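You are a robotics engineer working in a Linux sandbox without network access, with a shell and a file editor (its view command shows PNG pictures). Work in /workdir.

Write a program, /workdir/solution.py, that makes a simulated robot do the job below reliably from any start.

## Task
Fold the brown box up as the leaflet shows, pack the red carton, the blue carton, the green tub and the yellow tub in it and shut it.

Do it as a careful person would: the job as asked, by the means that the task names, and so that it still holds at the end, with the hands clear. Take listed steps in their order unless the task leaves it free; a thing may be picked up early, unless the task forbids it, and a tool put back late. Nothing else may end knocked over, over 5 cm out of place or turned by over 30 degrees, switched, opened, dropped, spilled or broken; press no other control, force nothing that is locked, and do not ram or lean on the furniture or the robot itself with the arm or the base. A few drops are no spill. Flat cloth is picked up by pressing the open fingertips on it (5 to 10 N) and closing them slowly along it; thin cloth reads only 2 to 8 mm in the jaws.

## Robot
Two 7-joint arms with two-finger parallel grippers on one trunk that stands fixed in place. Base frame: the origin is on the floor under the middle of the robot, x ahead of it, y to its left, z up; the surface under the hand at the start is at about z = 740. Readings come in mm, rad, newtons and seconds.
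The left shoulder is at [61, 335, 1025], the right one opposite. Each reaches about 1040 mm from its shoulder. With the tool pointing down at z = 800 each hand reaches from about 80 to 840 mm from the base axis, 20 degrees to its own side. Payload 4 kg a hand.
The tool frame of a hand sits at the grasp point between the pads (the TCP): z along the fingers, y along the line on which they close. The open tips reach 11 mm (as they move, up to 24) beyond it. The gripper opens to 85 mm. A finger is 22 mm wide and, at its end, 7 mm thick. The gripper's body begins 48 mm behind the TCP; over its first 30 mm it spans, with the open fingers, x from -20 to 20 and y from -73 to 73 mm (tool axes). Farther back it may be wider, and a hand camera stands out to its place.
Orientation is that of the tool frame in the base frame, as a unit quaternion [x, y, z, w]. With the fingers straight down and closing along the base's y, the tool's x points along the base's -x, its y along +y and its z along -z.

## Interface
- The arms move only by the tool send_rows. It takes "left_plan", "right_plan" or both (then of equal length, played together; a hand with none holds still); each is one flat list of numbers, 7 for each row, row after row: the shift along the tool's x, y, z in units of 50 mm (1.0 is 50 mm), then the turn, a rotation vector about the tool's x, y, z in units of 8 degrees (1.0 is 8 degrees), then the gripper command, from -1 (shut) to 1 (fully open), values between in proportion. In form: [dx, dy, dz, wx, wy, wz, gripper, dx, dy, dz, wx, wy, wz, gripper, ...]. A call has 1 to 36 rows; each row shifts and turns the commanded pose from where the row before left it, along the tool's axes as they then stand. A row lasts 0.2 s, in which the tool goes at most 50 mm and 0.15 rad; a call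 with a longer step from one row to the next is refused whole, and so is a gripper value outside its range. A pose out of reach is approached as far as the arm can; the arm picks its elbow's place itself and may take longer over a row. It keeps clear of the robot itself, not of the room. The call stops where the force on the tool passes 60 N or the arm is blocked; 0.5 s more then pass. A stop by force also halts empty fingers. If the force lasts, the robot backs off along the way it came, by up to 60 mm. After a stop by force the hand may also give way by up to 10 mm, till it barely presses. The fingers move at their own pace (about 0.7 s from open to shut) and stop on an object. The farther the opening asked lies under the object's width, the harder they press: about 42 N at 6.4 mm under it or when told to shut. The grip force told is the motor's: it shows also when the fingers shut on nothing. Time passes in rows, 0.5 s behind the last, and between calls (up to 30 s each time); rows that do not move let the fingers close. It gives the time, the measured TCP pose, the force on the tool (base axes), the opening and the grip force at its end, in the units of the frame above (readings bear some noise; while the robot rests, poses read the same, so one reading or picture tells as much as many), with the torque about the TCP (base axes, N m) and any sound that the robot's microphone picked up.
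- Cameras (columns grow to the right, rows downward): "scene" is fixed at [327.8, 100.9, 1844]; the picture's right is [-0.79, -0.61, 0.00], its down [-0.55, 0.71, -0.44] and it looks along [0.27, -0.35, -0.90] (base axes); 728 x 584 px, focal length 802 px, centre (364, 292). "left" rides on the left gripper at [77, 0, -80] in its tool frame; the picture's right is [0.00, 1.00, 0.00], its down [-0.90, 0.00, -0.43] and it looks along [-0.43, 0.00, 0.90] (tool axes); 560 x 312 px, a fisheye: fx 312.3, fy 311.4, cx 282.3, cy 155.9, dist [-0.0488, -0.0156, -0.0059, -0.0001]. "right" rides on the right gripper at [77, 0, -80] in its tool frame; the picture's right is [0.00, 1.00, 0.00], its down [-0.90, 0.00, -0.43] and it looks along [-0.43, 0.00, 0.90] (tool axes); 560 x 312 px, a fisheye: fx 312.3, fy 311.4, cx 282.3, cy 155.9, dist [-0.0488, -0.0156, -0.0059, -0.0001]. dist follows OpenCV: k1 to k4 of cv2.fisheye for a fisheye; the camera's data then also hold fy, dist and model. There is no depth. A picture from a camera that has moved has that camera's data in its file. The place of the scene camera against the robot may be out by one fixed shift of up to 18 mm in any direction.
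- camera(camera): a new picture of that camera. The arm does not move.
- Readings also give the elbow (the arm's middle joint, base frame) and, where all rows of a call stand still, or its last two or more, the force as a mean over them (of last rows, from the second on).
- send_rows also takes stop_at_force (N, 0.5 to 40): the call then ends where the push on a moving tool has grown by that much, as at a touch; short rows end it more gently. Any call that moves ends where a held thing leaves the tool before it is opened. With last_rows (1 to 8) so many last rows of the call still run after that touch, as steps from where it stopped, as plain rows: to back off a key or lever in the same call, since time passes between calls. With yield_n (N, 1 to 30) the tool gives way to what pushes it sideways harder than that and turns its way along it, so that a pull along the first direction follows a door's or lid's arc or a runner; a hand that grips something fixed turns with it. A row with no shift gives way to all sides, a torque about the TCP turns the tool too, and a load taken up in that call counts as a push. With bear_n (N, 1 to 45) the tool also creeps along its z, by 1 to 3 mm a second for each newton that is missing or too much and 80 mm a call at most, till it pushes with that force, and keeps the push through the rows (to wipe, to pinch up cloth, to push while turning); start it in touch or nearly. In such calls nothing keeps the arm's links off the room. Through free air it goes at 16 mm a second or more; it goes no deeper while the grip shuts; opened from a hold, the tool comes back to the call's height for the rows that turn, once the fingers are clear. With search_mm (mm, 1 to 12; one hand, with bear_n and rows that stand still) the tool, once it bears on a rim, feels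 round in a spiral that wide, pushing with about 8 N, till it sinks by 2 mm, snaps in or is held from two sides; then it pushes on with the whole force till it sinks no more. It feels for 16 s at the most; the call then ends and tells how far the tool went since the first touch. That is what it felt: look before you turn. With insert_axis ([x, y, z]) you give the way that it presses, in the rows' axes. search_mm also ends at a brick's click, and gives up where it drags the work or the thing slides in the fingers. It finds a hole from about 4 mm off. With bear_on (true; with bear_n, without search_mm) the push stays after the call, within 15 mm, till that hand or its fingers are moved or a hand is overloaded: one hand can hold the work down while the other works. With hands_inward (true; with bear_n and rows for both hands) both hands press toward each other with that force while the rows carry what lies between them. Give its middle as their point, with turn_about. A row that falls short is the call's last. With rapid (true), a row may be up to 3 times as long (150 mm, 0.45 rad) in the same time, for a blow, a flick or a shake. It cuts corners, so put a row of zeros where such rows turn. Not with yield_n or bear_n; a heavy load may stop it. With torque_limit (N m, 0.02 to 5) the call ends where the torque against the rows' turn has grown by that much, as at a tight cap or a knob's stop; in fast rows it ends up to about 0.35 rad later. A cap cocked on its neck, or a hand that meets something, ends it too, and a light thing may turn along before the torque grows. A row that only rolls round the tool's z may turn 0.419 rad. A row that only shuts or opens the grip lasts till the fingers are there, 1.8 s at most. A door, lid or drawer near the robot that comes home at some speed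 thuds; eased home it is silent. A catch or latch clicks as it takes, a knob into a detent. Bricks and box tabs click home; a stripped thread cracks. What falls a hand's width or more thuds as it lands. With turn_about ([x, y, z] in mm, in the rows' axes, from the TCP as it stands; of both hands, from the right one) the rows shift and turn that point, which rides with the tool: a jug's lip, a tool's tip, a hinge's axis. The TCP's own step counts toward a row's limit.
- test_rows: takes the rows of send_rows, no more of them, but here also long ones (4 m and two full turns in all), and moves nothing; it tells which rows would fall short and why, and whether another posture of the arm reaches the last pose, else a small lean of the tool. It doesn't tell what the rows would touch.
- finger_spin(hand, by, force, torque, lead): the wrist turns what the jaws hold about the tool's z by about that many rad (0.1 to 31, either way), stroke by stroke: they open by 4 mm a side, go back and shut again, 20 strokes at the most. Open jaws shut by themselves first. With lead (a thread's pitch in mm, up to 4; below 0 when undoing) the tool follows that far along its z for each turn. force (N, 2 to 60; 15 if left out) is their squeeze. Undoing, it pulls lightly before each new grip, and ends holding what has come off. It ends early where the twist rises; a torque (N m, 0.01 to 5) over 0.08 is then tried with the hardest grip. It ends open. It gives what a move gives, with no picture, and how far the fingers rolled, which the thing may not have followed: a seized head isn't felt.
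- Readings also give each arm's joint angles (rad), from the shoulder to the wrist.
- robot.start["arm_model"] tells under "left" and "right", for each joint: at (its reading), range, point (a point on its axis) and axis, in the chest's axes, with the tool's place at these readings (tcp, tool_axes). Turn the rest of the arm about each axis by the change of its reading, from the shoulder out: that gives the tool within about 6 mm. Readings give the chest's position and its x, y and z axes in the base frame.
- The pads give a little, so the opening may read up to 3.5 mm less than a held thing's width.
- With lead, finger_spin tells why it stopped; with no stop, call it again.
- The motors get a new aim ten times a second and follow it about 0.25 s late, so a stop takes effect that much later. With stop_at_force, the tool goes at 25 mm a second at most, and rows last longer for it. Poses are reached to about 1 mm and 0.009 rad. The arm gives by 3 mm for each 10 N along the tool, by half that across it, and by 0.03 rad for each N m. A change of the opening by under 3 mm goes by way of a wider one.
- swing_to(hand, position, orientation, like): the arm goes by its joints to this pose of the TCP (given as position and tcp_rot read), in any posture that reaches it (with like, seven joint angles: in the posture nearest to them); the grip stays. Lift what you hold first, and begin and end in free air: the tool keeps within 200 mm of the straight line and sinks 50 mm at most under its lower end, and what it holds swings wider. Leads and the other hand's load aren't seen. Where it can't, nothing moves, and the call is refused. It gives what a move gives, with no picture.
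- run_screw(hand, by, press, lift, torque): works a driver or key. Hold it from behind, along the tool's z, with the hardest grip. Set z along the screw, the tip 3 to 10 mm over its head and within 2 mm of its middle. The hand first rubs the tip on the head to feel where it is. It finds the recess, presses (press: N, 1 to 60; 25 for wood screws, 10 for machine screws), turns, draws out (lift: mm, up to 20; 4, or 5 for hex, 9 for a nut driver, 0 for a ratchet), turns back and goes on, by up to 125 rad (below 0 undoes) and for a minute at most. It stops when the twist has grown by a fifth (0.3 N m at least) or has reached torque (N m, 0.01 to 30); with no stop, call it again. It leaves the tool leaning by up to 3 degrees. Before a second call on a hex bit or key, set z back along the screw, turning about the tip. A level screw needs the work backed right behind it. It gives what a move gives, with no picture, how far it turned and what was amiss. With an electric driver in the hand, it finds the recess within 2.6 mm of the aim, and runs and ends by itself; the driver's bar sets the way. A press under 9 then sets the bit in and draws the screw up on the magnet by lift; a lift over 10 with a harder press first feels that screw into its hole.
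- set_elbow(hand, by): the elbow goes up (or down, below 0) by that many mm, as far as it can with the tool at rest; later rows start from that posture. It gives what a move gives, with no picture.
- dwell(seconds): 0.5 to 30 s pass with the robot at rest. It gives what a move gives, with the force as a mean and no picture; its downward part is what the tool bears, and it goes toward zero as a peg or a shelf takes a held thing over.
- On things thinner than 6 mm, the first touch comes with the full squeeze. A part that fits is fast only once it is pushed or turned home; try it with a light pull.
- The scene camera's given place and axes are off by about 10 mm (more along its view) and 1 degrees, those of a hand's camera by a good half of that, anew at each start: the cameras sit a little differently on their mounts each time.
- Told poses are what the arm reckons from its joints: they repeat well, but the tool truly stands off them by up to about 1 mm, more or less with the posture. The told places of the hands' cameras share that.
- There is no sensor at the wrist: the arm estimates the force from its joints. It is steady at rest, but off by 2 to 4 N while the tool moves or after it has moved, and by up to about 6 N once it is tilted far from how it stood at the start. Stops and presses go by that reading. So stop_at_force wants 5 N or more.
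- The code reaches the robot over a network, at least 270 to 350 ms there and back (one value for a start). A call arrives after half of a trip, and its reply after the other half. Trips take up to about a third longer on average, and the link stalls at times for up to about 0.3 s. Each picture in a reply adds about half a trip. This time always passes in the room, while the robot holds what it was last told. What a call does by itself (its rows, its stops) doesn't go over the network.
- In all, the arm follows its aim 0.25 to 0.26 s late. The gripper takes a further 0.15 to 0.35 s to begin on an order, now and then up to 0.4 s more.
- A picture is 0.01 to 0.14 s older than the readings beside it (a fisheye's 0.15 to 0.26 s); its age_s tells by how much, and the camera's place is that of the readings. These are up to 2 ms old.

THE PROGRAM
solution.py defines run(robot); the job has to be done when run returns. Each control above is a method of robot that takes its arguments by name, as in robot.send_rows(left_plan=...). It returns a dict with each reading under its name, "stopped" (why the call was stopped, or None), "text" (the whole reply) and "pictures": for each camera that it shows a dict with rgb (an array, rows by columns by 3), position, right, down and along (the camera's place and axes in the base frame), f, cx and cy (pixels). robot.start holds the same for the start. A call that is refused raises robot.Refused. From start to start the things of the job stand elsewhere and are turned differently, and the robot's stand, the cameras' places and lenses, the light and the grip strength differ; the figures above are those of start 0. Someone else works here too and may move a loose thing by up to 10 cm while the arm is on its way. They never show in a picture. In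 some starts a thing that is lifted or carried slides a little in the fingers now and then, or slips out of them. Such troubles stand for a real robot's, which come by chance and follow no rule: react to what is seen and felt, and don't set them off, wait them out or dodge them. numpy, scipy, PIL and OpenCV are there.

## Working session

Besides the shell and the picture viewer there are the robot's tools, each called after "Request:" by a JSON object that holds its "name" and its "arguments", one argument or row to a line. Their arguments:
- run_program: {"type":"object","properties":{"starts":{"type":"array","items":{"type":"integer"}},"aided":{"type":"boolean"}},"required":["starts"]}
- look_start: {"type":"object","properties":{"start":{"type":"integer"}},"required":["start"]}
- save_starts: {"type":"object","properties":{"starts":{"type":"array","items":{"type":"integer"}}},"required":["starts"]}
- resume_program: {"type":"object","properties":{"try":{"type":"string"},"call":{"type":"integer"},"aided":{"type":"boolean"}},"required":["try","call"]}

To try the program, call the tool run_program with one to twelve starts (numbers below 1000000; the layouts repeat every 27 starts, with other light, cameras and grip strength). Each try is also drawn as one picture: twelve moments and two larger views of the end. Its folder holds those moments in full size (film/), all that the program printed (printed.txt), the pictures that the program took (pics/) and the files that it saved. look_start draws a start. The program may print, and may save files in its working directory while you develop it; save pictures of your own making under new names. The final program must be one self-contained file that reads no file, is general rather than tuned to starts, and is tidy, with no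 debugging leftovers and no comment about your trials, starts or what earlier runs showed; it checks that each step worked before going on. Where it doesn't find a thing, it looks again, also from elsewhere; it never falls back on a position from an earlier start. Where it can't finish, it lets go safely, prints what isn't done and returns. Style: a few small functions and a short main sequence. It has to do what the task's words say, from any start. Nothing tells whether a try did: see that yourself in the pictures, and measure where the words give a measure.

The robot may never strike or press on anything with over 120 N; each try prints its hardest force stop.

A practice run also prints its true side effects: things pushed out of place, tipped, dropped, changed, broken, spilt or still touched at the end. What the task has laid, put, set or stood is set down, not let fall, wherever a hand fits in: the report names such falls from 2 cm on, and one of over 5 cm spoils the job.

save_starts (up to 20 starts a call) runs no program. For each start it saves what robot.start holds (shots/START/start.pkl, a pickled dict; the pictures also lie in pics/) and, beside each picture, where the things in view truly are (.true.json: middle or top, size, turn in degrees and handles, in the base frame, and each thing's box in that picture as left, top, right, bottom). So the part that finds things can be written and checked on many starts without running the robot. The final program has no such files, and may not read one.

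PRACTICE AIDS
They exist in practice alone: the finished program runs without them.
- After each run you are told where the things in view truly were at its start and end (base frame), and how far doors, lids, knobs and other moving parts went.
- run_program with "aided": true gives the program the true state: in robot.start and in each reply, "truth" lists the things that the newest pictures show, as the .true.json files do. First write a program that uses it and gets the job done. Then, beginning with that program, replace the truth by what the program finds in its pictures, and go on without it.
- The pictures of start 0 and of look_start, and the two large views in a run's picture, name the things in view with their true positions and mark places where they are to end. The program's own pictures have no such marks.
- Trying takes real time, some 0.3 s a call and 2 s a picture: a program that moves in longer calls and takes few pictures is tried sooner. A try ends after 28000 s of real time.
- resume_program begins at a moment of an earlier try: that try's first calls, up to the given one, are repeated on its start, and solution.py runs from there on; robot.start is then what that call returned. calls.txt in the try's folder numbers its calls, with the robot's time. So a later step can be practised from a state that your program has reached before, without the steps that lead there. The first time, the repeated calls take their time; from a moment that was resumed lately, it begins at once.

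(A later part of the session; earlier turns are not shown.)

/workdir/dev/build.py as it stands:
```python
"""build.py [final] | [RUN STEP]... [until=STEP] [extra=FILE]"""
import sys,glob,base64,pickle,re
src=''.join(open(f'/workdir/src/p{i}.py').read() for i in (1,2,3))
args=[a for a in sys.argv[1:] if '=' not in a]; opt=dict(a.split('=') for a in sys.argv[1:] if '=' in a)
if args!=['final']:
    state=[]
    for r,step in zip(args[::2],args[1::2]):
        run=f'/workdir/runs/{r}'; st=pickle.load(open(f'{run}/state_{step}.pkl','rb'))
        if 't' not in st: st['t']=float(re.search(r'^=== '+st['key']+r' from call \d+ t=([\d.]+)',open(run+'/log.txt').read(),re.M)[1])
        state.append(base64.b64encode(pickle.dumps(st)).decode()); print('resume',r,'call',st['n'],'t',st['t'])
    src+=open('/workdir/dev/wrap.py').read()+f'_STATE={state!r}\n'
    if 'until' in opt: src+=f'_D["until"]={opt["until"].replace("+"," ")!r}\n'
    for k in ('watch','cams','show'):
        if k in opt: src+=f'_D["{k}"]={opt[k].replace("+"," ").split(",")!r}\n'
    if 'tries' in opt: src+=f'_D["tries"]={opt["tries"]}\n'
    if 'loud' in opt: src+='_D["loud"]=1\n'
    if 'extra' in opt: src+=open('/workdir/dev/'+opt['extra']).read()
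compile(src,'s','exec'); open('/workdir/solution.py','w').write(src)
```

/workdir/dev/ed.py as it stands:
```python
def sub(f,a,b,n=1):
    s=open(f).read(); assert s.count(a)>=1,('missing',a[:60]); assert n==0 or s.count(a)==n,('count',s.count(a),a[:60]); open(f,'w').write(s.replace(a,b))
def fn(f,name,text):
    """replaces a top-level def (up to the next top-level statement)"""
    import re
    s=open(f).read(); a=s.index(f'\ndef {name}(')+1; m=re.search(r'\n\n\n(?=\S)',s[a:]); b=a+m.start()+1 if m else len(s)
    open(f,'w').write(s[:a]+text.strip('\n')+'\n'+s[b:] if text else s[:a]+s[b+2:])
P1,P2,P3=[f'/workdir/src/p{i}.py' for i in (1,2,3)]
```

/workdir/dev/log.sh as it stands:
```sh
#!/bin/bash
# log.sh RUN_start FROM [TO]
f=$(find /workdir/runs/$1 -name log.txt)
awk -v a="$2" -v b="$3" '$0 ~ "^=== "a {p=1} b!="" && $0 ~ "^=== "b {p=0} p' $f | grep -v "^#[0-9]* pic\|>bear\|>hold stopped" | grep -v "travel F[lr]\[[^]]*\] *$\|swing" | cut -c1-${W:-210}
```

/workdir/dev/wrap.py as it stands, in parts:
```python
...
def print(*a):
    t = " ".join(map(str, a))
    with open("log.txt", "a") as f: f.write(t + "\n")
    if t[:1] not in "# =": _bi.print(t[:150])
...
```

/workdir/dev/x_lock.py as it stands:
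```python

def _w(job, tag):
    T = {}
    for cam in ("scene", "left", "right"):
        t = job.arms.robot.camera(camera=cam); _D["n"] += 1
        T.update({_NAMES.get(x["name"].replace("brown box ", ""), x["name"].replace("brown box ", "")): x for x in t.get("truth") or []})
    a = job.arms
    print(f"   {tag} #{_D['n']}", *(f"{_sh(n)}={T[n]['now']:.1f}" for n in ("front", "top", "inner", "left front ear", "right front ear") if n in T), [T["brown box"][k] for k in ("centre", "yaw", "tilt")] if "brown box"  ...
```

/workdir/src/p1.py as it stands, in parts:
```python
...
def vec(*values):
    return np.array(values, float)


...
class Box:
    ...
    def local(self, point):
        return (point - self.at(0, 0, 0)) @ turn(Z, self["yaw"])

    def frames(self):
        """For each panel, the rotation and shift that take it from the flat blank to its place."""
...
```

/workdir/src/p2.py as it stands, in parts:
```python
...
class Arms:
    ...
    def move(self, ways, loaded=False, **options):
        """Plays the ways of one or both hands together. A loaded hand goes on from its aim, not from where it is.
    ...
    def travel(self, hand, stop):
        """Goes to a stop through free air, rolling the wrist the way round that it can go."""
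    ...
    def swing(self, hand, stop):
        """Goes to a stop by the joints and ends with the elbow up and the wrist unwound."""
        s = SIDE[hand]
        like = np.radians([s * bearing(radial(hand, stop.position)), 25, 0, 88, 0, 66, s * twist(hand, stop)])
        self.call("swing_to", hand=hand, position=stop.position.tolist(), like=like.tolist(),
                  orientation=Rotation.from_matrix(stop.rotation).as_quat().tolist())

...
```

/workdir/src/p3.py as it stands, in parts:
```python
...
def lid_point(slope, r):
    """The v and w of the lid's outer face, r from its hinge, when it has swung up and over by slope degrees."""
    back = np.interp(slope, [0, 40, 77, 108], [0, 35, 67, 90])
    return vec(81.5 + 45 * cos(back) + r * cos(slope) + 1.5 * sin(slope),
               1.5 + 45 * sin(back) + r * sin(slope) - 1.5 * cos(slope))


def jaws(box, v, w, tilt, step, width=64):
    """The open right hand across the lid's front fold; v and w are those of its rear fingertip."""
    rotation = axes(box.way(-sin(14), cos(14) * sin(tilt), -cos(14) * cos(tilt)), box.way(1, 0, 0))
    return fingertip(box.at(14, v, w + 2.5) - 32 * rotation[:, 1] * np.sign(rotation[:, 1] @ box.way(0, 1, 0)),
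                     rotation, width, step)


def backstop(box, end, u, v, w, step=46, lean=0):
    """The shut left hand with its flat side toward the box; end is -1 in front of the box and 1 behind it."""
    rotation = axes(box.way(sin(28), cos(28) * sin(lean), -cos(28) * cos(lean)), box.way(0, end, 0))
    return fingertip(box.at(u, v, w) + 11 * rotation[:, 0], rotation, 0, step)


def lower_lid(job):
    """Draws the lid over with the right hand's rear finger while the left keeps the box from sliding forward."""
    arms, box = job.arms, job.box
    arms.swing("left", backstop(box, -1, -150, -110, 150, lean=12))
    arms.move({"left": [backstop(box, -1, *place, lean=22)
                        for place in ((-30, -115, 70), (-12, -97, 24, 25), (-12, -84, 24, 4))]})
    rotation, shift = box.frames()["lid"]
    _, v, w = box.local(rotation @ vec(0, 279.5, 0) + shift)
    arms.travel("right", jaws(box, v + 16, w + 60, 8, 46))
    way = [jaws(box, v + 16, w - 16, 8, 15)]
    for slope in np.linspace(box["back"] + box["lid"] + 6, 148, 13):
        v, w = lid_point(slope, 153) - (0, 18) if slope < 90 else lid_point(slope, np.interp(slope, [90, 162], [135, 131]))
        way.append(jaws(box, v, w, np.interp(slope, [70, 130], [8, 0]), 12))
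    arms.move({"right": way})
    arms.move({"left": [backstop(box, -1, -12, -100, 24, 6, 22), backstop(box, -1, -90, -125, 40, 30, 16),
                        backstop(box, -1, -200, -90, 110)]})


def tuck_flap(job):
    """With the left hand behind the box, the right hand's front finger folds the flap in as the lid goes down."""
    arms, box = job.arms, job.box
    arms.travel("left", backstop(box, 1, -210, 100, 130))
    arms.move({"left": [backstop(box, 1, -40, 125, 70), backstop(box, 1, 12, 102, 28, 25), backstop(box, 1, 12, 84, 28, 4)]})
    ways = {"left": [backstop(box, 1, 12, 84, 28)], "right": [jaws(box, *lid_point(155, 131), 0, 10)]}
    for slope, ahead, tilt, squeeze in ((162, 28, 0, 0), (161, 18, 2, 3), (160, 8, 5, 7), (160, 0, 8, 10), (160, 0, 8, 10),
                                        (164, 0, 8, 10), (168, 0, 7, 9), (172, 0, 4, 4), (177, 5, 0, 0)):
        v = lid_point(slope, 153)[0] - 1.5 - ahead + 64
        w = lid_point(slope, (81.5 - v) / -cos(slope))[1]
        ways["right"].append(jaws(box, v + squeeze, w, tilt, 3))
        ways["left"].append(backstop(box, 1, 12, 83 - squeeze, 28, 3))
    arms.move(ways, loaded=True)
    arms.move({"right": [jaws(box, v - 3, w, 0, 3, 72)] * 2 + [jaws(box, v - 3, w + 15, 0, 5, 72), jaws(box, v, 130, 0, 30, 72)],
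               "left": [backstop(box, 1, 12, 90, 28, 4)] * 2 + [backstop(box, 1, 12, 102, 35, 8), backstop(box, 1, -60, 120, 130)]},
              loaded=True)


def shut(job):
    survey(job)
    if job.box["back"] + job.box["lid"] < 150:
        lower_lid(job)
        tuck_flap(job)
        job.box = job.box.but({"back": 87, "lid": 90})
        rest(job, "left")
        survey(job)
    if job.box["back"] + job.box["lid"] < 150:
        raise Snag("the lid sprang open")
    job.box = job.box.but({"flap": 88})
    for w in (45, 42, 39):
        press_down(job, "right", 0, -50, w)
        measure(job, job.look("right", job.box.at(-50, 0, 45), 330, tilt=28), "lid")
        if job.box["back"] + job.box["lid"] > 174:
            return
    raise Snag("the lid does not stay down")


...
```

Request:
{"name": "resume_program", "arguments": {
  "try": "056_start20",
  "call": 287,
  "aided": true
}}

```text
start 20: the program ran to its end; ended at 799 s after 36 calls; force stops 0; side effects: none; picture: runs/060_start20/film.png
truly, at the start (base frame, mm): brown box middle [595.0, -339.0, 741.0], turned 22.0 degrees; red carton middle [360.0, -88.0, 756.0], turned 77.0 degrees; brown box inside top [594.0, -337.0, 743.0], turned 22.0 degrees; blue carton middle [450.0, 30.0, 756.0], turned -13.0 degrees; green tub middle [413.0, -490.0, 756.0], turned -164.0 degrees; yellow tub middle [556.0, -616.0, 756.0], turned -27.0 degrees; brown box left front ear middle [523.0, -482.0, 741.0], turned to -0.0 degrees (shut 90.0, open 0.0); brown box inner wall middle [652.0, -484.0, 741.0], turned to 0.0 degrees (shut 90.0, open 0.0); brown box wall top middle [643.0, -460.0, 741.0], turned to -0.0 degrees (shut 90.0, open 0.0); brown box front wall middle [633.0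, -436.0, 741.0], turned to -0.0 degrees (shut 90.0, open 0.0); brown box left side middle [484.0, -382.0, 741.0], turned to 0.0 degrees (shut 90.0, open 0.0); brown box lid flap middle [486.0, -62.0, 741.0], turned to 0.0 degrees (shut 90.0, open 0.0); brown box left lid wing middle [418.0, -187.0, 741.0], turned to 0.0 degrees (shut 90.0, open 0.0); brown box lid middle [521.0, -150.0, 741.0], turned to 0.0 degrees (shut 90.0, open 0.0); brown box left back ear middle [446.0, -286.0, 741.0], turned to 0.0 degrees (shut 90.0, open 0.0); brown box right front ear middle [745.0, -394.0, 741.0], turned to -0.0 degrees (shut 90.0, open 0.0)
truly, at the end (base frame, mm): brown box middle [449.0, -153.0, 741.0], turned -90.0 degrees; red carton middle [480.0, -110.0, 759.0], turned -90.0 degrees; brown box inside top [450.0, -153.0, 743.0], turned -90.0 degrees; blue carton middle [482.0, -192.0, 759.0], turned -90.0 degrees; green tub middle [420.0, -109.0, 759.0], turned -102.0 degrees; yellow tub middle [421.0, -195.0, 759.0], turned 19.0 degrees; ball knob middle [615.0, 342.0, 754.0], turned -90.0 degrees; pivot pin middle [607.0, 412.0, 749.0], turned -90.0 degrees; brown box right side middle [450.0, -249.0, 764.0], turned to 90.1 degrees (shut 90.0, open 0.0); brown box right lid wing middle [454.0, -242.0, 768.0], turned to 100.3 degrees (shut 90.0, open 0.0); brown box right back ear middle [528.0, -223.0, 764.0], turned to 89.4 degrees (shut 90.0, open 0.0); brown box left side middle [448.0, -56.0, 764.0], turned to 90.5 degrees (shut 90.0, open 0.0); brown box right front ear middle [371.0, -221.0, 764.0], turned to 89.6 degrees (shut 90.0, open 0.0); brown box left lid wing middle [452.0, -64.0, 768.0], turned to 100.3 degrees (shut 90.0, open 0.0); red lever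 middle [675.0, 467.0, 756.0], turned -93.0 degrees; brown box left back ear middle [527.0, -81.0, 764.0], turned to 89.4 degrees (shut 90.0, open 0.0)
truly, parts that move: brown box left front ear turns from 90 (shut) to 0 (open) degrees: -0 at the start, -78.9 to 149.3 on the way, 89.6 at the end; brown box inner wall turns from 90 (shut) to 0 (open) degrees: 0 at the start, 0 to 107.5 on the way, 87 at the end; brown box wall top turns from 90 (shut) to 0 (open) degrees: -0 at the start, -0 to 98.2 on the way, 92.1 at the end; brown box front wall turns from 90 (shut) to 0 (open) degrees: -0 at the start, -0.1 to 90.6 on the way, 89.4 at the end; brown box left side turns from 90 (shut) to 0 (open) degrees: 0 at the start, 0 to 161.5 on the way, 90.5 at the end; brown box lid flap turns from 90 (shut) to 0 (open) degrees: 0 at the start, 0 to 107.5 on the way, 85.7 at the end; brown box left lid wing turns from 90 (shut) to 0 (open) degrees: 0 at the start, 0 to 172 on the way, 100.3 at the end; brown box lid turns from 90 (shut) to 0 (open) degrees: 0 at the start, -0.3 to 93.9 on the way, 93.9 at the end
The box is folded, packed and shut.
end t= 799.2 calls 323
```

```bash
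cd /workdir; dev/log.sh 060_start20 shut
```

```text
=== shut from call 287 t=713.0 cpu=1
   fit 1.00 box 453.8,-151.6,-88.7 err -0.2,1.4,0.3 front=91 top=90/92 inner=90 back=27/27 lid=14/15 flap=55/53 ls=90/91 lfe=81 lbe=84/86 lw=99/101 rs=90/90 rfe=81 rbe=84/84 rw=99/101
   watch#292 back=27 [[454.0, -153.0, 741.0], -89.0, 0]
   watch#295 lid=36 flap=53 lw=101 rw=101 [[454.0, -153.0, 741.0], -89.0, 0]
   watch#297 lid=57 flap=44 lw=101 rw=101 [[455.0, -154.0, 741.0], -91.0, 0]
   watch#299 lid=57 flap=44 lw=101 rw=101 [[455.0, -154.0, 741.0], -91.0, 0]
   watch#302 back=90 lid=57 flap=44 rw=101 [[454.0, -154.0, 741.0], -91.0, 0]
#303 t=766.6 shut>tuck_flap Fr[ 3  1 12] 
   watch#304 back=90 lid=78 flap=108 rw=101 [[452.0, -152.0, 741.0], -89.0, 0]
#305 t=768.1 shut>tuck_flap Fr[ 4  1 12] er[8 1 8] 
   watch#306 back=91 lid=78 flap=107 rw=101 [[452.0, -152.0, 741.0], -89.0, 0]
   watch#308 back=87 lid=90 flap=89 rw=101 [[449.0, -153.0, 741.0], -90.0, 0]
   fit 0.99 box 448.3,-150.9,-89.6 err -0.7,2.1,0.4 front=91 top=90/92 inner=90 back=84/87 lid=92/90 flap=55/89 ls=90/90 lfe=81 lbe=84/89 lw=99/101 rs=90/90 rfe=81 rbe=84/89 rw=99/101
   watch#315 lid=94 flap=86 lw=100 rw=100 [[449.0, -153.0, 741.0], -90.0, 0]
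   fit 0.94 box 447.6,-151.0,-89.7 err -1.4,2.0,0.3 front=91/89 top=90/92 inner=90/87 back=84/87 lid=94/94 flap=88/86 ls=90 lfe=81 lbe=84 lw=99 rs=90/90 rfe=81/90 rbe=84/89 rw=99/100
The box is folded, packed and shut.
end t= 799.2 calls 323
```

```bash
cd /workdir && cat dev/x_lock.py | sed 's/("front", "top", "inner", "left front ear", "right front ear")/("back", "lid", "flap", "left wing", "right wing")/' > dev/x2.py; cat >> dev/x2.py <<'E'
def lower_lid(job):
    arms, box = job.arms, job.box
    arms.swing("left", backstop(box, -1, -150, -110, 150, lean=12))
    arms.move({"left": [backstop(box, -1, *place, lean=22)
                        for place in ((-30, -115, 70), (-12, -97, 24, 25), (-12, -84, 24, 4))]})
    rotation, shift = box.frames()["lid"]
    _, v, w = box.local(rotation @ vec(0, 279.5, 0) + shift)
    arms.travel("right", jaws(box, v + 16, w + 60, 8, 46))
    way = [jaws(box, v + 16, w - 16, 8, 15)]
    for slope in np.linspace(box["back"] + box["lid"] + 6, 148, 13):
        v, w = lid_point(slope, 153) - (0, 18) if slope < 90 else lid_point(slope, np.interp(slope, [90, 162], [135, 131]))
        way.append(jaws(box, v, w, np.interp(slope, [70, 130], [8, 0]), 12))
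    arms.move({"right": way[:-4]})
    for s in way[-4:]:
        _w(job, "step")
        arms.move({"right": [s]}, loaded=True)
    _w(job, "end")
    raise SystemExit
E
python3 dev/build.py 056_start20 shut tries=1 extra=x2.py
```

```text
resume 056_start20 call 287 t 712.7
```

Request:
{"name": "resume_program", "arguments": {
  "try": "056_start20",
  "call": 287,
  "aided": true
}}

```text
start 20: the program ran to its end; ended at 752 s after 25 calls; force stops 0; side effects: ox box lid is still touched; ox box flap is still touched; picture: runs/061_start20/film.png
truly, at the start (base frame, mm): brown box middle [595.0, -339.0, 741.0], turned 22.0 degrees; red carton middle [360.0, -88.0, 756.0], turned 77.0 degrees; brown box inside top [594.0, -337.0, 743.0], turned 22.0 degrees; blue carton middle [450.0, 30.0, 756.0], turned -13.0 degrees; green tub middle [413.0, -490.0, 756.0], turned -164.0 degrees; yellow tub middle [556.0, -616.0, 756.0], turned -27.0 degrees; brown box left front ear middle [523.0, -482.0, 741.0], turned to -0.0 degrees (shut 90.0, open 0.0); brown box inner wall middle [652.0, -484.0, 741.0], turned to 0.0 degrees (shut 90.0, open 0.0); brown box wall top middle [643.0, -460.0, 741.0], turned to -0.0 degrees (shut 90.0, open 0.0); brown box front wall middle [633.0, -436.0, 741.0], turned to -0.0 degrees (shut 90.0, open 0.0); brown box left side middle [484.0, -382.0, 741.0], turned to 0.0 degrees (shut 90.0, open 0.0); brown box lid flap middle [486.0, -62.0, 741.0], turned to 0.0 degrees (shut 90.0, open 0.0); brown box left lid wing middle [418.0, -187.0, 741.0], turned to 0.0 degrees (shut 90.0, open 0.0); brown box lid middle [521.0, -150.0, 741.0], turned to 0.0 degrees (shut 90.0, open 0.0); brown box left back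 ear middle [446.0, -286.0, 741.0], turned to 0.0 degrees (shut 90.0, open 0.0); brown box right front ear middle [745.0, -394.0, 741.0], turned to -0.0 degrees (shut 90.0, open 0.0)
truly, at the end (base frame, mm): brown box middle [454.0, -155.0, 741.0], turned -92.0 degrees; red carton middle [486.0, -114.0, 759.0], turned -91.0 degrees; blue carton middle [485.0, -195.0, 759.0], turned -92.0 degrees; green tub middle [428.0, -110.0, 759.0], turned -104.0 degrees; yellow tub middle [425.0, -196.0, 759.0], turned 17.0 degrees; brown box lid flap middle [388.0, -153.0, 865.0], turned to 45.6 degrees (shut 90.0, open 0.0); brown box wall top middle [376.0, -153.0, 786.0], turned to 92.1 degrees (shut 90.0, open 0.0); brown box front wall middle [372.0, -153.0, 764.0], turned to 89.4 degrees (shut 90.0, open 0.0); brown box inner wall middle [379.0, -153.0, 764.0], turned to 86.9 degrees (shut 90.0, open 0.0); brown box lid middle [471.0, -155.0, 828.0], turned to 57.0 degrees (shut 90.0, open 0.0); brown box right lid wing middle [457.0, -244.0, 815.0], turned to 100.7 degrees (shut 90.0, open 0.0); brown box left side middle [457.0, -59.0, 764.0], turned to 90.6 degrees (shut 90.0, open 0.0); brown box right side middle [452.0, -251.0, 764.0], turned to 90.1 degrees (shut 90.0, open 0.0); brown box back wall middle [535.0, -157.0, 764.0], turned to 90.5 degrees (shut 90.0, open 0.0); brown box right back ear middle [530.0, -228.0, 764.0], turned to 90.0 degrees (shut 90.0, open 0.0)
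truly, parts that move: brown box left front ear turns from 90 (shut) to 0 (open) degrees: -0 at the start, -0 to -0 on the way, -0 at the end; brown box inner wall turns from 90 (shut) to 0 (open) degrees: 0 at the start, 0 to 86.9 on the way, 86.9 at the end; brown box wall top turns from 90 (shut) to 0 (open) degrees: -0 at the start, -0 to 92.2 on the way, 92.1 at the end; brown box front wall turns from 90 (shut) to 0 (open) degrees: -0 at the start, -0 to 89.4 on the way, 89.4 at the end; brown box left side turns from 90 (shut) to 0 (open) degrees: 0 at the start, 0 to 90.6 on the way, 90.6 at the end; brown box lid flap turns from 90 (shut) to 0 (open) degrees: 0 at the start, 0 to 52.9 on the way, 45.6 at the end; brown box left lid wing turns from 90 (shut) to 0 (open) degrees: 0 at the start, 0 to 100.7 on the way, 100.6 at the end; brown box lid turns from 90 (shut) to 0 (open) degrees: 0 at the start, 0 to 57 on the way, 57 at the end
end t= 750.4 calls 312
```

```bash
cd /workdir; dev/log.sh 061_start20 shut; python3 - <<'E'
import cv2,glob,numpy as np
fs=sorted(glob.glob('/workdir/runs/061_start20/pics/*.png'))[-9:]
print(fs)
ims=[]
for f in fs:
    im=cv2.imread(f)
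    if 'scene' in f: im=cv2.resize(im[250:530,180:500],(560,490))[90:402]
    ims.append(np.clip(im*min(2,110/im.mean()),0,255).astype(np.uint8))
cv2.imwrite('/workdir/v/a.png',np.vstack([np.hstack(ims[i:i+3]) for i in (0,3,6)]))
E
```

```text
=== shut from call 287 t=713.0 cpu=0
   fit 1.00 box 453.6,-151.7,-88.7 err -0.4,1.3,0.3 front=91 top=90/92 inner=90 back=26/27 lid=14/15 flap=55/53 ls=90/91 lfe=81 lbe=84/86 lw=99/101 rs=90/90 rfe=81 rbe=84/84 rw=99/101
   step #296 back=83.1 lid=33.0 flap=52.8 lw=100.7 rw=100.7 [[454.0, -153.0, 741.0], -89.0, 0] open 64.1 L [ -9.5 -93.6  21.6] R [ 13.   -3.7 162.8] [-1.8  0.1  1.1] [ 1.4 -0.1  0.1]
   step #300 back=89.9 lid=32.7 flap=52.8 lw=100.7 rw=100.7 [[454.0, -153.0, 741.0], -89.0, 0] open 64.1 L [ -9.5 -93.5  21.6] R [ 12.9 -20.2 153.8] [-1.  -0.2  1.4] [ 1.9 -1.3  2.1]
   step #304 back=90.5 lid=40.1 flap=52.8 rw=100.7 [[454.0, -153.0, 741.0], -89.0, 0] open 64.1 L [ -9.5 -93.6  21.6] R [ 13.1 -36.1 142.7] [-0.9 -0.2  1.8] [2.9 1.2 1.6]
   step #308 back=90.5 lid=48.8 flap=52.8 rw=100.7 [[454.0, -153.0, 741.0], -89.0, 0] open 64.1 L [ -9.5 -93.6  21.7] R [ 12.9 -49.4 128.1] [-0.3 -0.7  1.6] [2.5 1.4 1.9]
   end #312 back=90.5 lid=57.0 flap=45.6 rw=100.7 [[454.0, -155.0, 741.0], -92.0, 0] open 64.4 L [ -9.8 -93.7  21.5] R [ 13.6 -60.9 113.1] [-2.   0.4  0.7] [2.5 2.1 1.8]
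end t= 750.4 calls 312
['/workdir/runs/061_start20/pics/350_scene.png', '/workdir/runs/061_start20/pics/351_left.png', '/workdir/runs/061_start20/pics/352_right.png', '/workdir/runs/061_start20/pics/354_scene.png', '/workdir/runs/061_start20/pics/355_left.png', '/workdir/runs/061_start20/pics/356_right.png', '/workdir/runs/061_start20/pics/358_scene.png', '/workdir/runs/061_start20/pics/359_left.png', '/workdir/runs/061_start20/pics/360_right.png']
```

View /workdir/v/a.png

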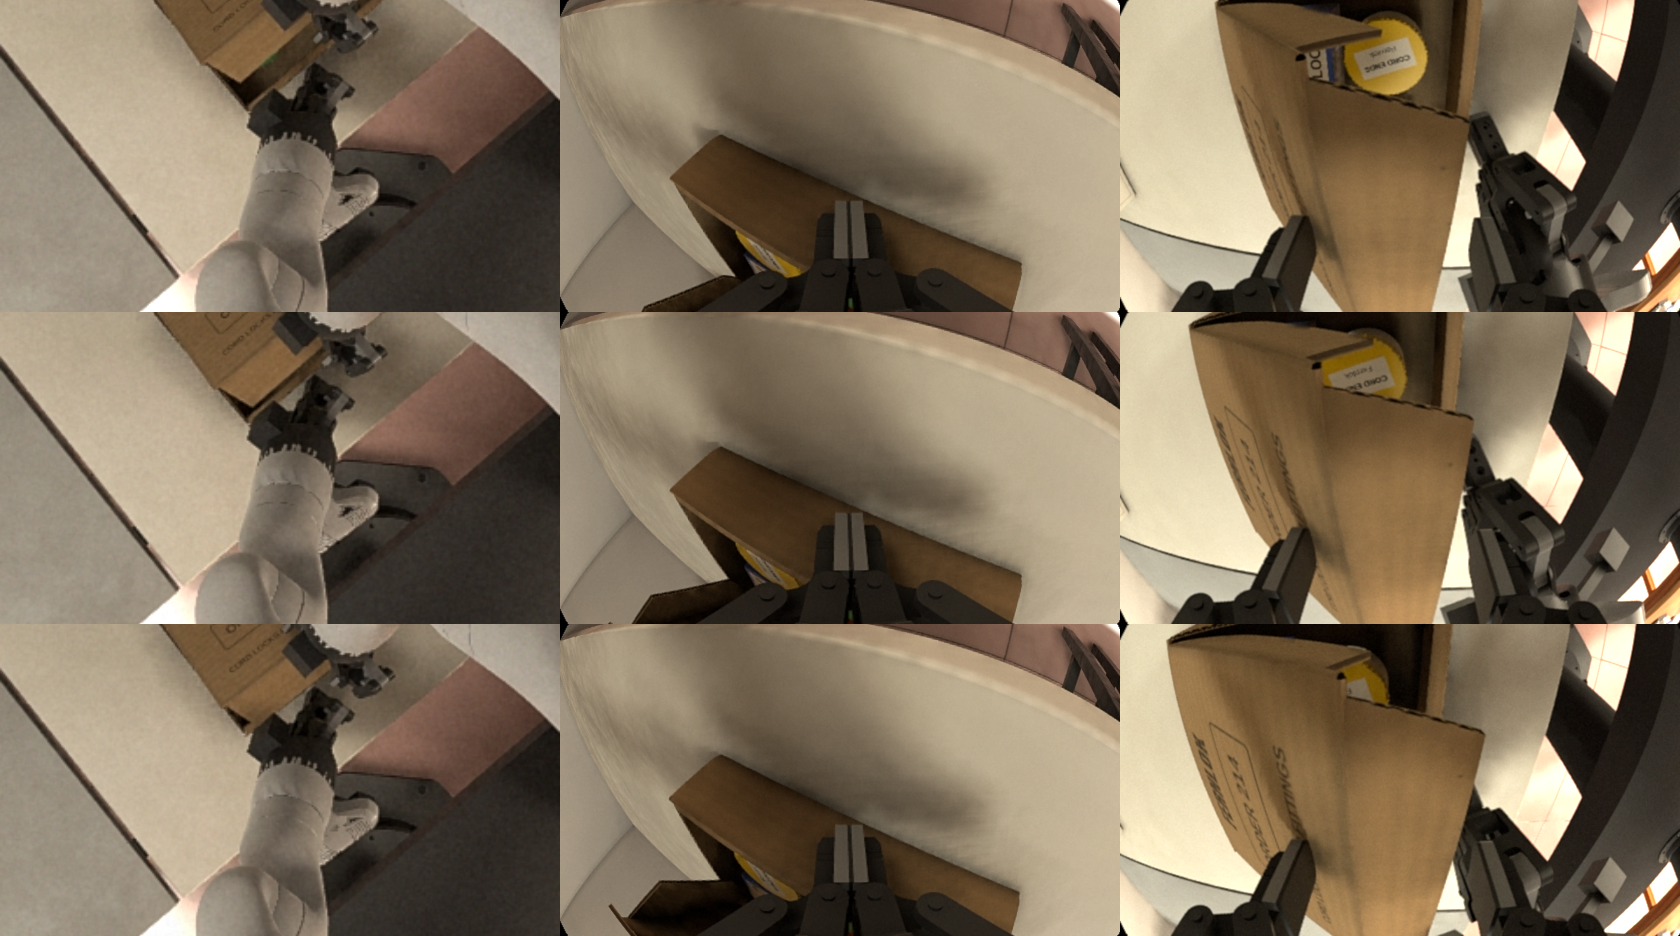

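```bash
cd /workdir && python3 - <<'E'
import sys; sys.path.insert(0,'dev')
from ed import *
sub(P3,"((-30, -115, 70), (-12, -97, 24, 25), (-12, -84, 24, 4))","((-35, -115, 70), (-18, -97, 24, 25), (-18, -84, 24, 4))")
sub(P3,"backstop(box, -1, -12, -100, 24, 6, 22)","backstop(box, -1, -18, -100, 24, 6, 22)")
sub(P3,'+ 6, 148, 13)','+ 6, 138, 12)')
sub(P3,'''ways = {"left": [backstop(box, 1, 12, 84, 28)], "right": [jaws(box, *lid_point(155, 131), 0, 10)]}''','''ways = {"left": [backstop(box, 1, 12, 84, 28)] * 2, "right": [jaws(box, *lid_point(a, 131), 0, 10) for a in (147, 155)]}''')
sub(P3,"for w in (45, 42, 39):","for w in (46, 43, 40):")
E
python3 dev/build.py tries=3
```

```text
(no output)
```

Request:
{"name": "run_program", "arguments": {
  "starts": [1,2,3,4,5,6,8,9,11,15],
  "aided": true
}}

```text
start 1: the program ran to its end; ended at 875 s after 332 calls; force stops 0; side effects: none; picture: runs/062_start1/film.png
truly, at the start (base frame, mm): brown box middle [641.0, -179.0, 741.0], turned 122.0 degrees; red carton middle [507.0, 16.0, 756.0], turned 166.0 degrees; brown box inside top [640.0, -180.0, 743.0], turned 122.0 degrees; blue carton middle [426.0, -79.0, 756.0], turned 149.0 degrees; green tub middle [395.0, -467.0, 756.0], turned -100.0 degrees; yellow tub middle [584.0, -537.0, 756.0], turned -159.0 degrees; brown box right side middle [579.0, -78.0, 741.0], turned to 0.0 degrees (shut 90.0, open 0.0); brown box right back ear middle [491.0, -132.0, 741.0], turned to 0.0 degrees (shut 90.0, open 0.0); brown box right front ear middle [670.0, -22.0, 741.0], turned to -0.0 degrees (shut 90.0, open 0.0); brown box left lid wing middle [524.0, -380.0, 741.0], turned to 0.0 degrees (shut 90.0, open 0.0); brown box back wall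 middle [553.0, -234.0, 741.0], turned to -0.0 degrees (shut 90.0, open 0.0); brown box front wall middle [730.0, -124.0, 741.0], turned to -0.0 degrees (shut 90.0, open 0.0); brown box right lid wing middle [409.0, -195.0, 741.0], turned to 0.0 degrees (shut 90.0, open 0.0); brown box lid flap middle [388.0, -336.0, 741.0], turned to 0.0 degrees (shut 90.0, open 0.0); brown box wall top middle [752.0, -110.0, 741.0], turned to -0.0 degrees (shut 90.0, open 0.0); brown box inner wall middle [774.0, -97.0, 741.0], turned to 0.0 degrees (shut 90.0, open 0.0)
truly, at the end (base frame, mm): brown box middle [441.0, -141.0, 741.0], turned -108.0 degrees; red carton middle [483.0, -114.0, 759.0], turned 72.0 degrees; brown box inside top [443.0, -141.0, 743.0], turned -108.0 degrees; ball knob middle [665.0, 392.0, 754.0], turned -90.0 degrees; brown box right back ear middle [495.0, -232.0, 764.0], turned to 89.4 degrees (shut 90.0, open 0.0); brown box right side middle [412.0, -233.0, 764.0], turned to 90.3 degrees (shut 90.0, open 0.0); brown box right lid wing middle [419.0, -227.0, 768.0], turned to 100.4 degrees (shut 90.0, open 0.0); brown box left side middle [470.0, -49.0, 764.0], turned to 90.2 degrees (shut 90.0, open 0.0); pivot pin middle [657.0, 462.0, 749.0], turned -90.0 degrees; brown box left lid wing middle [472.0, -58.0, 768.0], turned to 100.2 degrees (shut 90.0, open 0.0); brown box back wall middle [520.0, -166.0, 764.0], turned to 87.3 degrees (shut 90.0, open 0.0); brown box left back ear middle [538.0, -97.0, 764.0], turned to 89.4 degrees (shut 90.0, open 0.0); brown box lid middle [448.0, -143.0, 785.0], turned to 93.9 degrees (shut 90.0, open 0.0); brown box wall top middle [367.0, -117.0, 786.0], turned to 93.4 degrees (shut 90.0, open 0.0)
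truly, parts that move: brown box right side turns from 90 (shut) to 0 (open) degrees: 0 at the start, -0.3 to 161.7 on the way, 90.3 at the end; brown box right back ear turns from 90 (shut) to 0 (open) degrees: 0 at the start, -78.9 to 155.7 on the way, 89.4 at the end; brown box right front ear turns from 90 (shut) to 0 (open) degrees: -0 at the start, -78.9 to 150.5 on the way, 89.6 at the end; brown box left lid wing turns from 90 (shut) to 0 (open) degrees: 0 at the start, 0 to 172 on the way, 100.2 at the end; brown box back wall turns from 90 (shut) to 0 (open) degrees: -0 at the start, -0.3 to 90.6 on the way, 87.3 at the end; brown box front wall turns from 90 (shut) to 0 (open) degrees: -0 at the start, -0 to 90.6 on the way, 89.4 at the end; brown box right lid wing turns from 90 (shut) to 0 (open) degrees: 0 at the start, 0 to 172 on the way, 100.4 at the end; brown box lid flap turns from 90 (shut) to 0 (open) degrees: 0 at the start, 0 to 111.7 on the way, 85.7 at the end
The box is folded, packed and shut.
end t= 874.4 calls 332

start 2: the program ran to its end; ended at 825 s after 335 calls; force stops 0; side effects: none; picture: runs/062_start2/film.png
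truly, at the start (base frame, mm): brown box middle [618.0, -242.0, 741.0], turned -69.0 degrees; red carton middle [474.0, -16.0, 756.0], turned 98.0 degrees; brown box inside top [619.0, -241.0, 743.0], turned -69.0 degrees; blue carton middle [720.0, 52.0, 756.0], turned 139.0 degrees; green tub middle [613.0, -582.0, 756.0], turned -138.0 degrees; yellow tub middle [538.0, -486.0, 756.0], turned 14.0 degrees; brown box left side middle [575.0, -130.0, 741.0], turned to 0.0 degrees (shut 90.0, open 0.0); brown box right front ear middle [561.0, -391.0, 741.0], turned to -0.0 degrees (shut 90.0, open 0.0); brown box left back ear middle [671.0, -93.0, 741.0], turned to 0.0 degrees (shut 90.0, open 0.0); brown box left front ear middle [475.0, -169.0, 741.0], turned to -0.0 degrees (shut 90.0, open 0.0); brown box right side middle [661.0, -353.0, 741.0], turned to 0.0 degrees (shut 90.0, open 0.0); brown box left lid wing middle [770.0, -65.0, 741.0], turned to 0.0 degrees (shut 90.0, open 0.0); brown box back wall middle [715.0, -204.0, 741.0], turned to -0.0 degrees (shut 90.0, open 0.0); brown box inner wall middle [473.0, -298.0, 741.0], turned to 0.0 degrees (shut 90.0, open 0.0); brown box front wall middle [520.0, -279.0, 741.0], turned to -0.0 degrees (shut 90.0, open 0.0); brown box wall top middle [496.0, -289.0, 741.0], turned to -0.0 degrees (shut 90.0, open 0.0)
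truly, at the end (base frame, mm): brown box middle [497.0, -160.0, 741.0], turned -89.0 degrees; brown box inside top [499.0, -160.0, 743.0], turned -89.0 degrees; brown box right side middle [499.0, -256.0, 764.0], turned to 90.5 degrees (shut 90.0, open 0.0); brown box right lid wing middle [504.0, -249.0, 768.0], turned to 100.4 degrees (shut 90.0, open 0.0); brown box right back ear middle [577.0, -229.0, 764.0], turned to 89.4 degrees (shut 90.0, open 0.0); ball knob middle [715.0, 392.0, 754.0], turned -90.0 degrees; brown box left side middle [495.0, -64.0, 764.0], turned to 90.3 degrees (shut 90.0, open 0.0); brown box left lid wing middle [500.0, -71.0, 768.0], turned to 100.4 degrees (shut 90.0, open 0.0); pivot pin middle [707.0, 462.0, 749.0], turned -90.0 degrees; brown box lid middle [504.0, -160.0, 785.0], turned to 93.9 degrees (shut 90.0, open 0.0); brown box wall top middle [419.0, -162.0, 787.0], turned to 90.5 degrees (shut 90.0, open 0.0); brown box left back ear middle [574.0, -87.0, 764.0], turned to 89.4 degrees (shut 90.0, open 0.0); brown box lid flap middle [427.0, -162.0, 765.0], turned to 85.7 degrees (shut 90.0, open 0.0); brown box inner wall middle [422.0, -162.0, 764.0], turned to 88.6 degrees (shut 90.0, open 0.0); brown box front wall middle [415.0, -162.0, 764.0], turned to 89.3 degrees (shut 90.0, open 0.0); brown box back wall middle [580.0, -158.0, 764.0], turned to 87.3 degrees (shut 90.0, open 0.0)
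truly, parts that move: brown box left side turns from 90 (shut) to 0 (open) degrees: 0 at the start, 0 to 161.3 on the way, 90.3 at the end; brown box right front ear turns from 90 (shut) to 0 (open) degrees: -0 at the start, -78.8 to 147.8 on the way, 89.6 at the end; brown box left back ear turns from 90 (shut) to 0 (open) degrees: 0 at the start, -78.9 to 154.5 on the way, 89.4 at the end; brown box left front ear turns from 90 (shut) to 0 (open) degrees: -0 at the start, -78.9 to 151.6 on the way, 89.6 at the end; brown box right side turns from 90 (shut) to 0 (open) degrees: 0 at the start, 0 to 161.6 on the way, 90.5 at the end; brown box left lid wing turns from 90 (shut) to 0 (open) degrees: 0 at the start, 0 to 172 on the way, 100.4 at the end; brown box back wall turns from 90 (shut) to 0 (open) degrees: -0 at the start, -0.2 to 90.6 on the way, 87.3 at the end; brown box inner wall turns from 90 (shut) to 0 (open) degrees: 0 at the start, 0 to 108.6 on the way, 88.6 at the end
put_aside red carton: a finger landed on something at the red carton
put_aside red carton: stopped in row 12 (right hand): the held thing left the tool; the commanded pose is now the measured one
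pack blue carton: stopped in row 16 (right hand): the held thing left the tool; the commanded pose is now the measured one
The box is folded, packed and shut.
end t= 825.1 calls 335

start 3: the program ran to its end; ended at 797 s after 307 calls; force stops 1, the hardest at 60 N; side effects: none; picture: runs/062_start3/film.png
truly, at the start (base frame, mm): brown box middle [531.0, -311.0, 741.0], turned -114.0 degrees; red carton middle [552.0, -57.0, 756.0], turned 37.0 degrees; brown box inside top [533.0, -312.0, 743.0], turned -114.0 degrees; blue carton middle [692.0, -69.0, 756.0], turned -82.0 degrees; green tub middle [445.0, -524.0, 756.0], turned -168.0 degrees; yellow tub middle [545.0, -625.0, 756.0], turned -179.0 degrees; brown box left front ear middle [483.0, -159.0, 741.0], turned to -0.0 degrees (shut 90.0, open 0.0); brown box left side middle [580.0, -203.0, 741.0], turned to 0.0 degrees (shut 90.0, open 0.0); brown box front wall middle [436.0, -268.0, 741.0], turned to -0.0 degrees (shut 90.0, open 0.0); brown box right back ear middle [576.0, -462.0, 741.0], turned to 0.0 degrees (shut 90.0, open 0.0); brown box wall top middle [413.0, -257.0, 741.0], turned to -0.0 degrees (shut 90.0, open 0.0); brown box left back ear middle [675.0, -246.0, 741.0], turned to 0.0 degrees (shut 90.0, open 0.0); brown box inner wall middle [389.0, -247.0, 741.0], turned to 0.0 degrees (shut 90.0, open 0.0); brown box right side middle [482.0, -420.0, 741.0], turned to 0.0 degrees (shut 90.0, open 0.0); brown box right lid wing middle [673.0, -496.0, 741.0], turned to 0.0 degrees (shut 90.0, open 0.0); brown box right front ear middle [385.0, -375.0, 741.0], turned to -0.0 degrees (shut 90.0, open 0.0)
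truly, at the end (base frame, mm): brown box middle [444.0, -152.0, 741.0], turned -92.0 degrees; brown box inside top [445.0, -152.0, 743.0], turned -92.0 degrees; green tub middle [418.0, -106.0, 759.0], turned -125.0 degrees; brown box right side middle [440.0, -248.0, 764.0], turned to 90.5 degrees (shut 90.0, open 0.0); brown box right lid wing middle [444.0, -241.0, 768.0], turned to 100.4 degrees (shut 90.0, open 0.0); brown box right back ear middle [519.0, -226.0, 764.0], turned to 89.4 degrees (shut 90.0, open 0.0); brown box left side middle [448.0, -55.0, 764.0], turned to 90.5 degrees (shut 90.0, open 0.0); brown box left lid wing middle [452.0, -63.0, 768.0], turned to 100.4 degrees (shut 90.0, open 0.0); brown box left back ear middle [525.0, -84.0, 764.0], turned to 89.4 degrees (shut 90.0, open 0.0); brown box lid middle [451.0, -152.0, 785.0], turned to 93.6 degrees (shut 90.0, open 0.0); brown box back wall middle [526.0, -155.0, 764.0], turned to 87.3 degrees (shut 90.0, open 0.0); brown box wall top middle [365.0, -148.0, 786.0], turned to 91.4 degrees (shut 90.0, open 0.0); brown box lid flap middle [374.0, -149.0, 766.0], turned to 86.0 degrees (shut 90.0, open 0.0); brown box inner wall middle [369.0, -148.0, 764.0], turned to 87.7 degrees (shut 90.0, open 0.0)
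truly, parts that move: brown box left front ear turns from 90 (shut) to 0 (open) degrees: -0 at the start, -78.9 to 150.1 on the way, 89.6 at the end; brown box left side turns from 90 (shut) to 0 (open) degrees: 0 at the start, 0 to 161.5 on the way, 90.5 at the end; brown box front wall turns from 90 (shut) to 0 (open) degrees: -0 at the start, -0 to 90.6 on the way, 89.4 at the end; brown box right back ear turns from 90 (shut) to 0 (open) degrees: 0 at the start, -78.9 to 153.8 on the way, 89.4 at the end; brown box wall top turns from 90 (shut) to 0 (open) degrees: -0 at the start, -0 to 98.1 on the way, 91.4 at the end; brown box left back ear turns from 90 (shut) to 0 (open) degrees: 0 at the start, -78.9 to 156 on the way, 89.4 at the end; brown box inner wall turns from 90 (shut) to 0 (open) degrees: 0 at the start, 0 to 109.2 on the way, 87.7 at the end; brown box right side turns from 90 (shut) to 0 (open) degrees: 0 at the start, 0 to 161.7 on the way, 90.5 at the end
fold_ears right: stopped in row 22 (left hand): the force on the tool passed its limit at 60 N (the readings are from after the stop); the commanded p
The box is folded, packed and shut.
end t= 796.3 calls 307

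start 4: the program ran to its end; ended at 731 s after 304 calls; force stops 0; side effects: none; picture: runs/062_start4/film.png
truly, at the start (base frame, mm): brown box middle [624.0, -369.0, 741.0], turned -89.0 degrees; red carton middle [818.0, -115.0, 756.0], turned -120.0 degrees; brown box inside top [626.0, -369.0, 743.0], turned -89.0 degrees; blue carton middle [599.0, -7.0, 756.0], turned 117.0 degrees; green tub middle [629.0, -615.0, 756.0], turned -4.0 degrees; yellow tub middle [436.0, -528.0, 756.0], turned 18.0 degrees; brown box right front ear middle [519.0, -490.0, 741.0], turned to -0.0 degrees (shut 90.0, open 0.0); brown box right side middle [626.0, -489.0, 741.0], turned to 0.0 degrees (shut 90.0, open 0.0); pivot pin middle [707.0, 362.0, 749.0], turned -90.0 degrees; brown box inner wall middle [469.0, -372.0, 741.0], turned to 0.0 degrees (shut 90.0, open 0.0); brown box wall top middle [494.0, -371.0, 741.0], turned to -0.0 degrees (shut 90.0, open 0.0); brown box front wall middle [520.0, -371.0, 741.0], turned to -0.0 degrees (shut 90.0, open 0.0); ball knob middle [715.0, 292.0, 754.0], turned -90.0 degrees; red lever middle [775.0, 417.0, 756.0], turned -93.0 degrees; brown box right back ear middle [730.0, -487.0, 741.0], turned to 0.0 degrees (shut 90.0, open 0.0); steel ram middle [870.0, 448.0, 792.0], turned -90.0 degrees
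truly, at the end (base frame, mm): brown box middle [529.0, -89.0, 741.0], turned -97.0 degrees; red carton middle [564.0, -56.0, 759.0], turned -96.0 degrees; brown box inside top [531.0, -90.0, 743.0], turned -97.0 degrees; blue carton middle [556.0, -136.0, 759.0], turned 84.0 degrees; green tub middle [503.0, -49.0, 759.0], turned 37.0 degrees; yellow tub middle [494.0, -223.0, 756.0], turned 64.0 degrees; brown box left side middle [541.0, 6.0, 764.0], turned to 90.5 degrees (shut 90.0, open 0.0); ball knob middle [715.0, 292.0, 754.0], turned -90.0 degrees; pivot pin middle [707.0, 362.0, 749.0], turned -90.0 degrees; brown box left back ear middle [617.0, -29.0, 764.0], turned to 86.3 degrees (shut 90.0, open 0.0); brown box wall top middle [451.0, -80.0, 786.0], turned to 90.7 degrees (shut 90.0, open 0.0); brown box left lid wing middle [712.0, -23.0, 824.0], turned to 100.6 degrees (shut 90.0, open 0.0); brown box right side middle [517.0, -186.0, 764.0], turned to 89.2 degrees (shut 90.0, open 0.0); brown box front wall middle [448.0, -79.0, 764.0], turned to 89.4 degrees (shut 90.0, open 0.0); brown box inner wall middle [455.0, -80.0, 764.0], turned to 88.4 degrees (shut 90.0, open 0.0); brown box right lid wing middle [690.0, -199.0, 824.0], turned to 100.7 degrees (shut 90.0, open 0.0)
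truly, parts that move: brown box right front ear turns from 90 (shut) to 0 (open) degrees: -0 at the start, -78.9 to 150.8 on the way, 89.6 at the end; brown box right side turns from 90 (shut) to 0 (open) degrees: 0 at the start, 0 to 161.6 on the way, 89.2 at the end; brown box inner wall turns from 90 (shut) to 0 (open) degrees: 0 at the start, 0 to 108.5 on the way, 88.4 at the end; brown box wall top turns from 90 (shut) to 0 (open) degrees: -0 at the start, -0 to 98.1 on the way, 90.7 at the end; brown box front wall turns from 90 (shut) to 0 (open) degrees: -0 at the start, -0 to 90.6 on the way, 89.4 at the end; brown box right back ear turns from 90 (shut) to 0 (open) degrees: 0 at the start, -78.9 to 152.4 on the way, 84.6 at the end; brown box back wall turns from 90 (shut) to 0 (open) degrees: -0 at the start, -0.2 to 26.3 on the way, 25 at the end; brown box left front ear turns from 90 (shut) to 0 (open) degrees: -0 at the start, -78.8 to 149 on the way, 89.6 at the end
pack yellow tub: the yellow tub met something on its way down
pack yellow tub: a finger landed on something at the yellow tub
pack yellow tub: a finger landed on something at the yellow tub
Not finished: pack yellow tub failed 3 times; the steps after it are not done.
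end t= 730.9 calls 304

start 5: the program ran to its end; ended at 735 s after 295 calls; force stops 0; side effects: none; picture: runs/062_start5/film.png
truly, at the start (base frame, mm): brown box middle [584.0, -283.0, 741.0], turned -79.0 degrees; red carton middle [661.0, 37.0, 756.0], turned -55.0 degrees; brown box inside top [586.0, -283.0, 743.0], turned -79.0 degrees; blue carton middle [540.0, -77.0, 756.0], turned 123.0 degrees; green tub middle [457.0, -498.0, 756.0], turned 5.0 degrees; yellow tub middle [546.0, -562.0, 756.0], turned 176.0 degrees; brown box left front ear middle [456.0, -187.0, 741.0], turned to -0.0 degrees (shut 90.0, open 0.0); brown box left side middle [561.0, -166.0, 741.0], turned to 0.0 degrees (shut 90.0, open 0.0); brown box right front ear middle [503.0, -421.0, 741.0], turned to -0.0 degrees (shut 90.0, open 0.0); brown box left back ear middle [662.0, -146.0, 741.0], turned to 0.0 degrees (shut 90.0, open 0.0); brown box front wall middle [482.0, -303.0, 741.0], turned to -0.0 degrees (shut 90.0, open 0.0); brown box wall top middle [457.0, -309.0, 741.0], turned to -0.0 degrees (shut 90.0, open 0.0); brown box inner wall middle [432.0, -314.0, 741.0], turned to 0.0 degrees (shut 90.0, open 0.0); brown box right side middle [608.0, -400.0, 741.0], turned to 0.0 degrees (shut 90.0, open 0.0); brown box back wall middle [686.0, -263.0, 741.0], turned to -0.0 degrees (shut 90.0, open 0.0); brown box left lid wing middle [765.0, -135.0, 741.0], turned to 0.0 degrees (shut 90.0, open 0.0)
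truly, at the end (base frame, mm): brown box middle [498.0, -151.0, 741.0], turned -91.0 degrees; brown box inside top [499.0, -151.0, 743.0], turned -91.0 degrees; green tub middle [468.0, -106.0, 759.0], turned 50.0 degrees; brown box right side middle [497.0, -247.0, 764.0], turned to 90.3 degrees (shut 90.0, open 0.0); brown box right lid wing middle [501.0, -239.0, 768.0], turned to 100.3 degrees (shut 90.0, open 0.0); ball knob middle [715.0, 342.0, 754.0], turned -90.0 degrees; brown box right back ear middle [575.0, -222.0, 764.0], turned to 89.4 degrees (shut 90.0, open 0.0); brown box left side middle [499.0, -54.0, 764.0], turned to 90.3 degrees (shut 90.0, open 0.0); brown box left lid wing middle [503.0, -62.0, 768.0], turned to 100.1 degrees (shut 90.0, open 0.0); brown box lid middle [505.0, -151.0, 785.0], turned to 93.7 degrees (shut 90.0, open 0.0); brown box left back ear middle [577.0, -80.0, 764.0], turned to 89.4 degrees (shut 90.0, open 0.0); brown box wall top middle [419.0, -150.0, 787.0], turned to 88.7 degrees (shut 90.0, open 0.0); brown box lid flap middle [427.0, -150.0, 766.0], turned to 85.9 degrees (shut 90.0, open 0.0); brown box inner wall middle [423.0, -150.0, 765.0], turned to 90.4 degrees (shut 90.0, open 0.0); brown box front wall middle [416.0, -150.0, 764.0], turned to 89.3 degrees (shut 90.0, open 0.0); brown box back wall middle [580.0, -151.0, 764.0], turned to 87.3 degrees (shut 90.0, open 0.0)
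truly, parts that move: brown box left front ear turns from 90 (shut) to 0 (open) degrees: -0 at the start, -78.9 to 151.1 on the way, 89.6 at the end; brown box left side turns from 90 (shut) to 0 (open) degrees: 0 at the start, 0 to 161.3 on the way, 90.3 at the end; brown box right front ear turns from 90 (shut) to 0 (open) degrees: -0 at the start, -78.8 to 151.3 on the way, 89.6 at the end; brown box left back ear turns from 90 (shut) to 0 (open) degrees: 0 at the start, -78.9 to 154.4 on the way, 89.4 at the end; brown box front wall turns from 90 (shut) to 0 (open) degrees: -0 at the start, -0 to 90.5 on the way, 89.3 at the end; brown box wall top turns from 90 (shut) to 0 (open) degrees: -0 at the start, -0 to 98.1 on the way, 88.7 at the end; brown box inner wall turns from 90 (shut) to 0 (open) degrees: 0 at the start, 0 to 109.1 on the way, 90.4 at the end; brown box right side turns from 90 (shut) to 0 (open) degrees: 0 at the start, 0 to 161.6 on the way, 90.3 at the end
shut : stopped in row 4 (right hand): the held thing left the tool; the commanded pose is now the measured one
The box is folded, packed and shut.
end t= 734.6 calls 295

start 6: the program ran to its end; ended at 751 s after 299 calls; force stops 0; side effects: none; picture: runs/062_start6/film.png
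truly, at the start (base frame, mm): brown box middle [506.0, -233.0, 741.0], turned -93.0 degrees; red carton middle [529.0, -27.0, 756.0], turned -35.0 degrees; brown box inside top [508.0, -233.0, 743.0], turned -93.0 degrees; blue carton middle [752.0, 28.0, 756.0], turned 160.0 degrees; green tub middle [437.0, -500.0, 756.0], turned -42.0 degrees; yellow tub middle [684.0, -450.0, 756.0], turned 55.0 degrees; pivot pin middle [657.0, 462.0, 749.0], turned -90.0 degrees; ball knob middle [665.0, 392.0, 754.0], turned -90.0 degrees; red lever middle [725.0, 517.0, 756.0], turned -93.0 degrees; brown box right side middle [500.0, -352.0, 741.0], turned to 0.0 degrees (shut 90.0, open 0.0); brown box right back ear middle [604.0, -357.0, 741.0], turned to 0.0 degrees (shut 90.0, open 0.0); brown box right front ear middle [394.0, -346.0, 741.0], turned to -0.0 degrees (shut 90.0, open 0.0); steel ram middle [820.0, 548.0, 792.0], turned -90.0 degrees; finger guard middle [820.0, 496.0, 774.0], turned -90.0 degrees; brown box right lid wing middle [707.0, -352.0, 741.0], turned to 0.0 degrees (shut 90.0, open 0.0); wooden holder middle [820.0, 522.0, 755.0], turned -90.0 degrees
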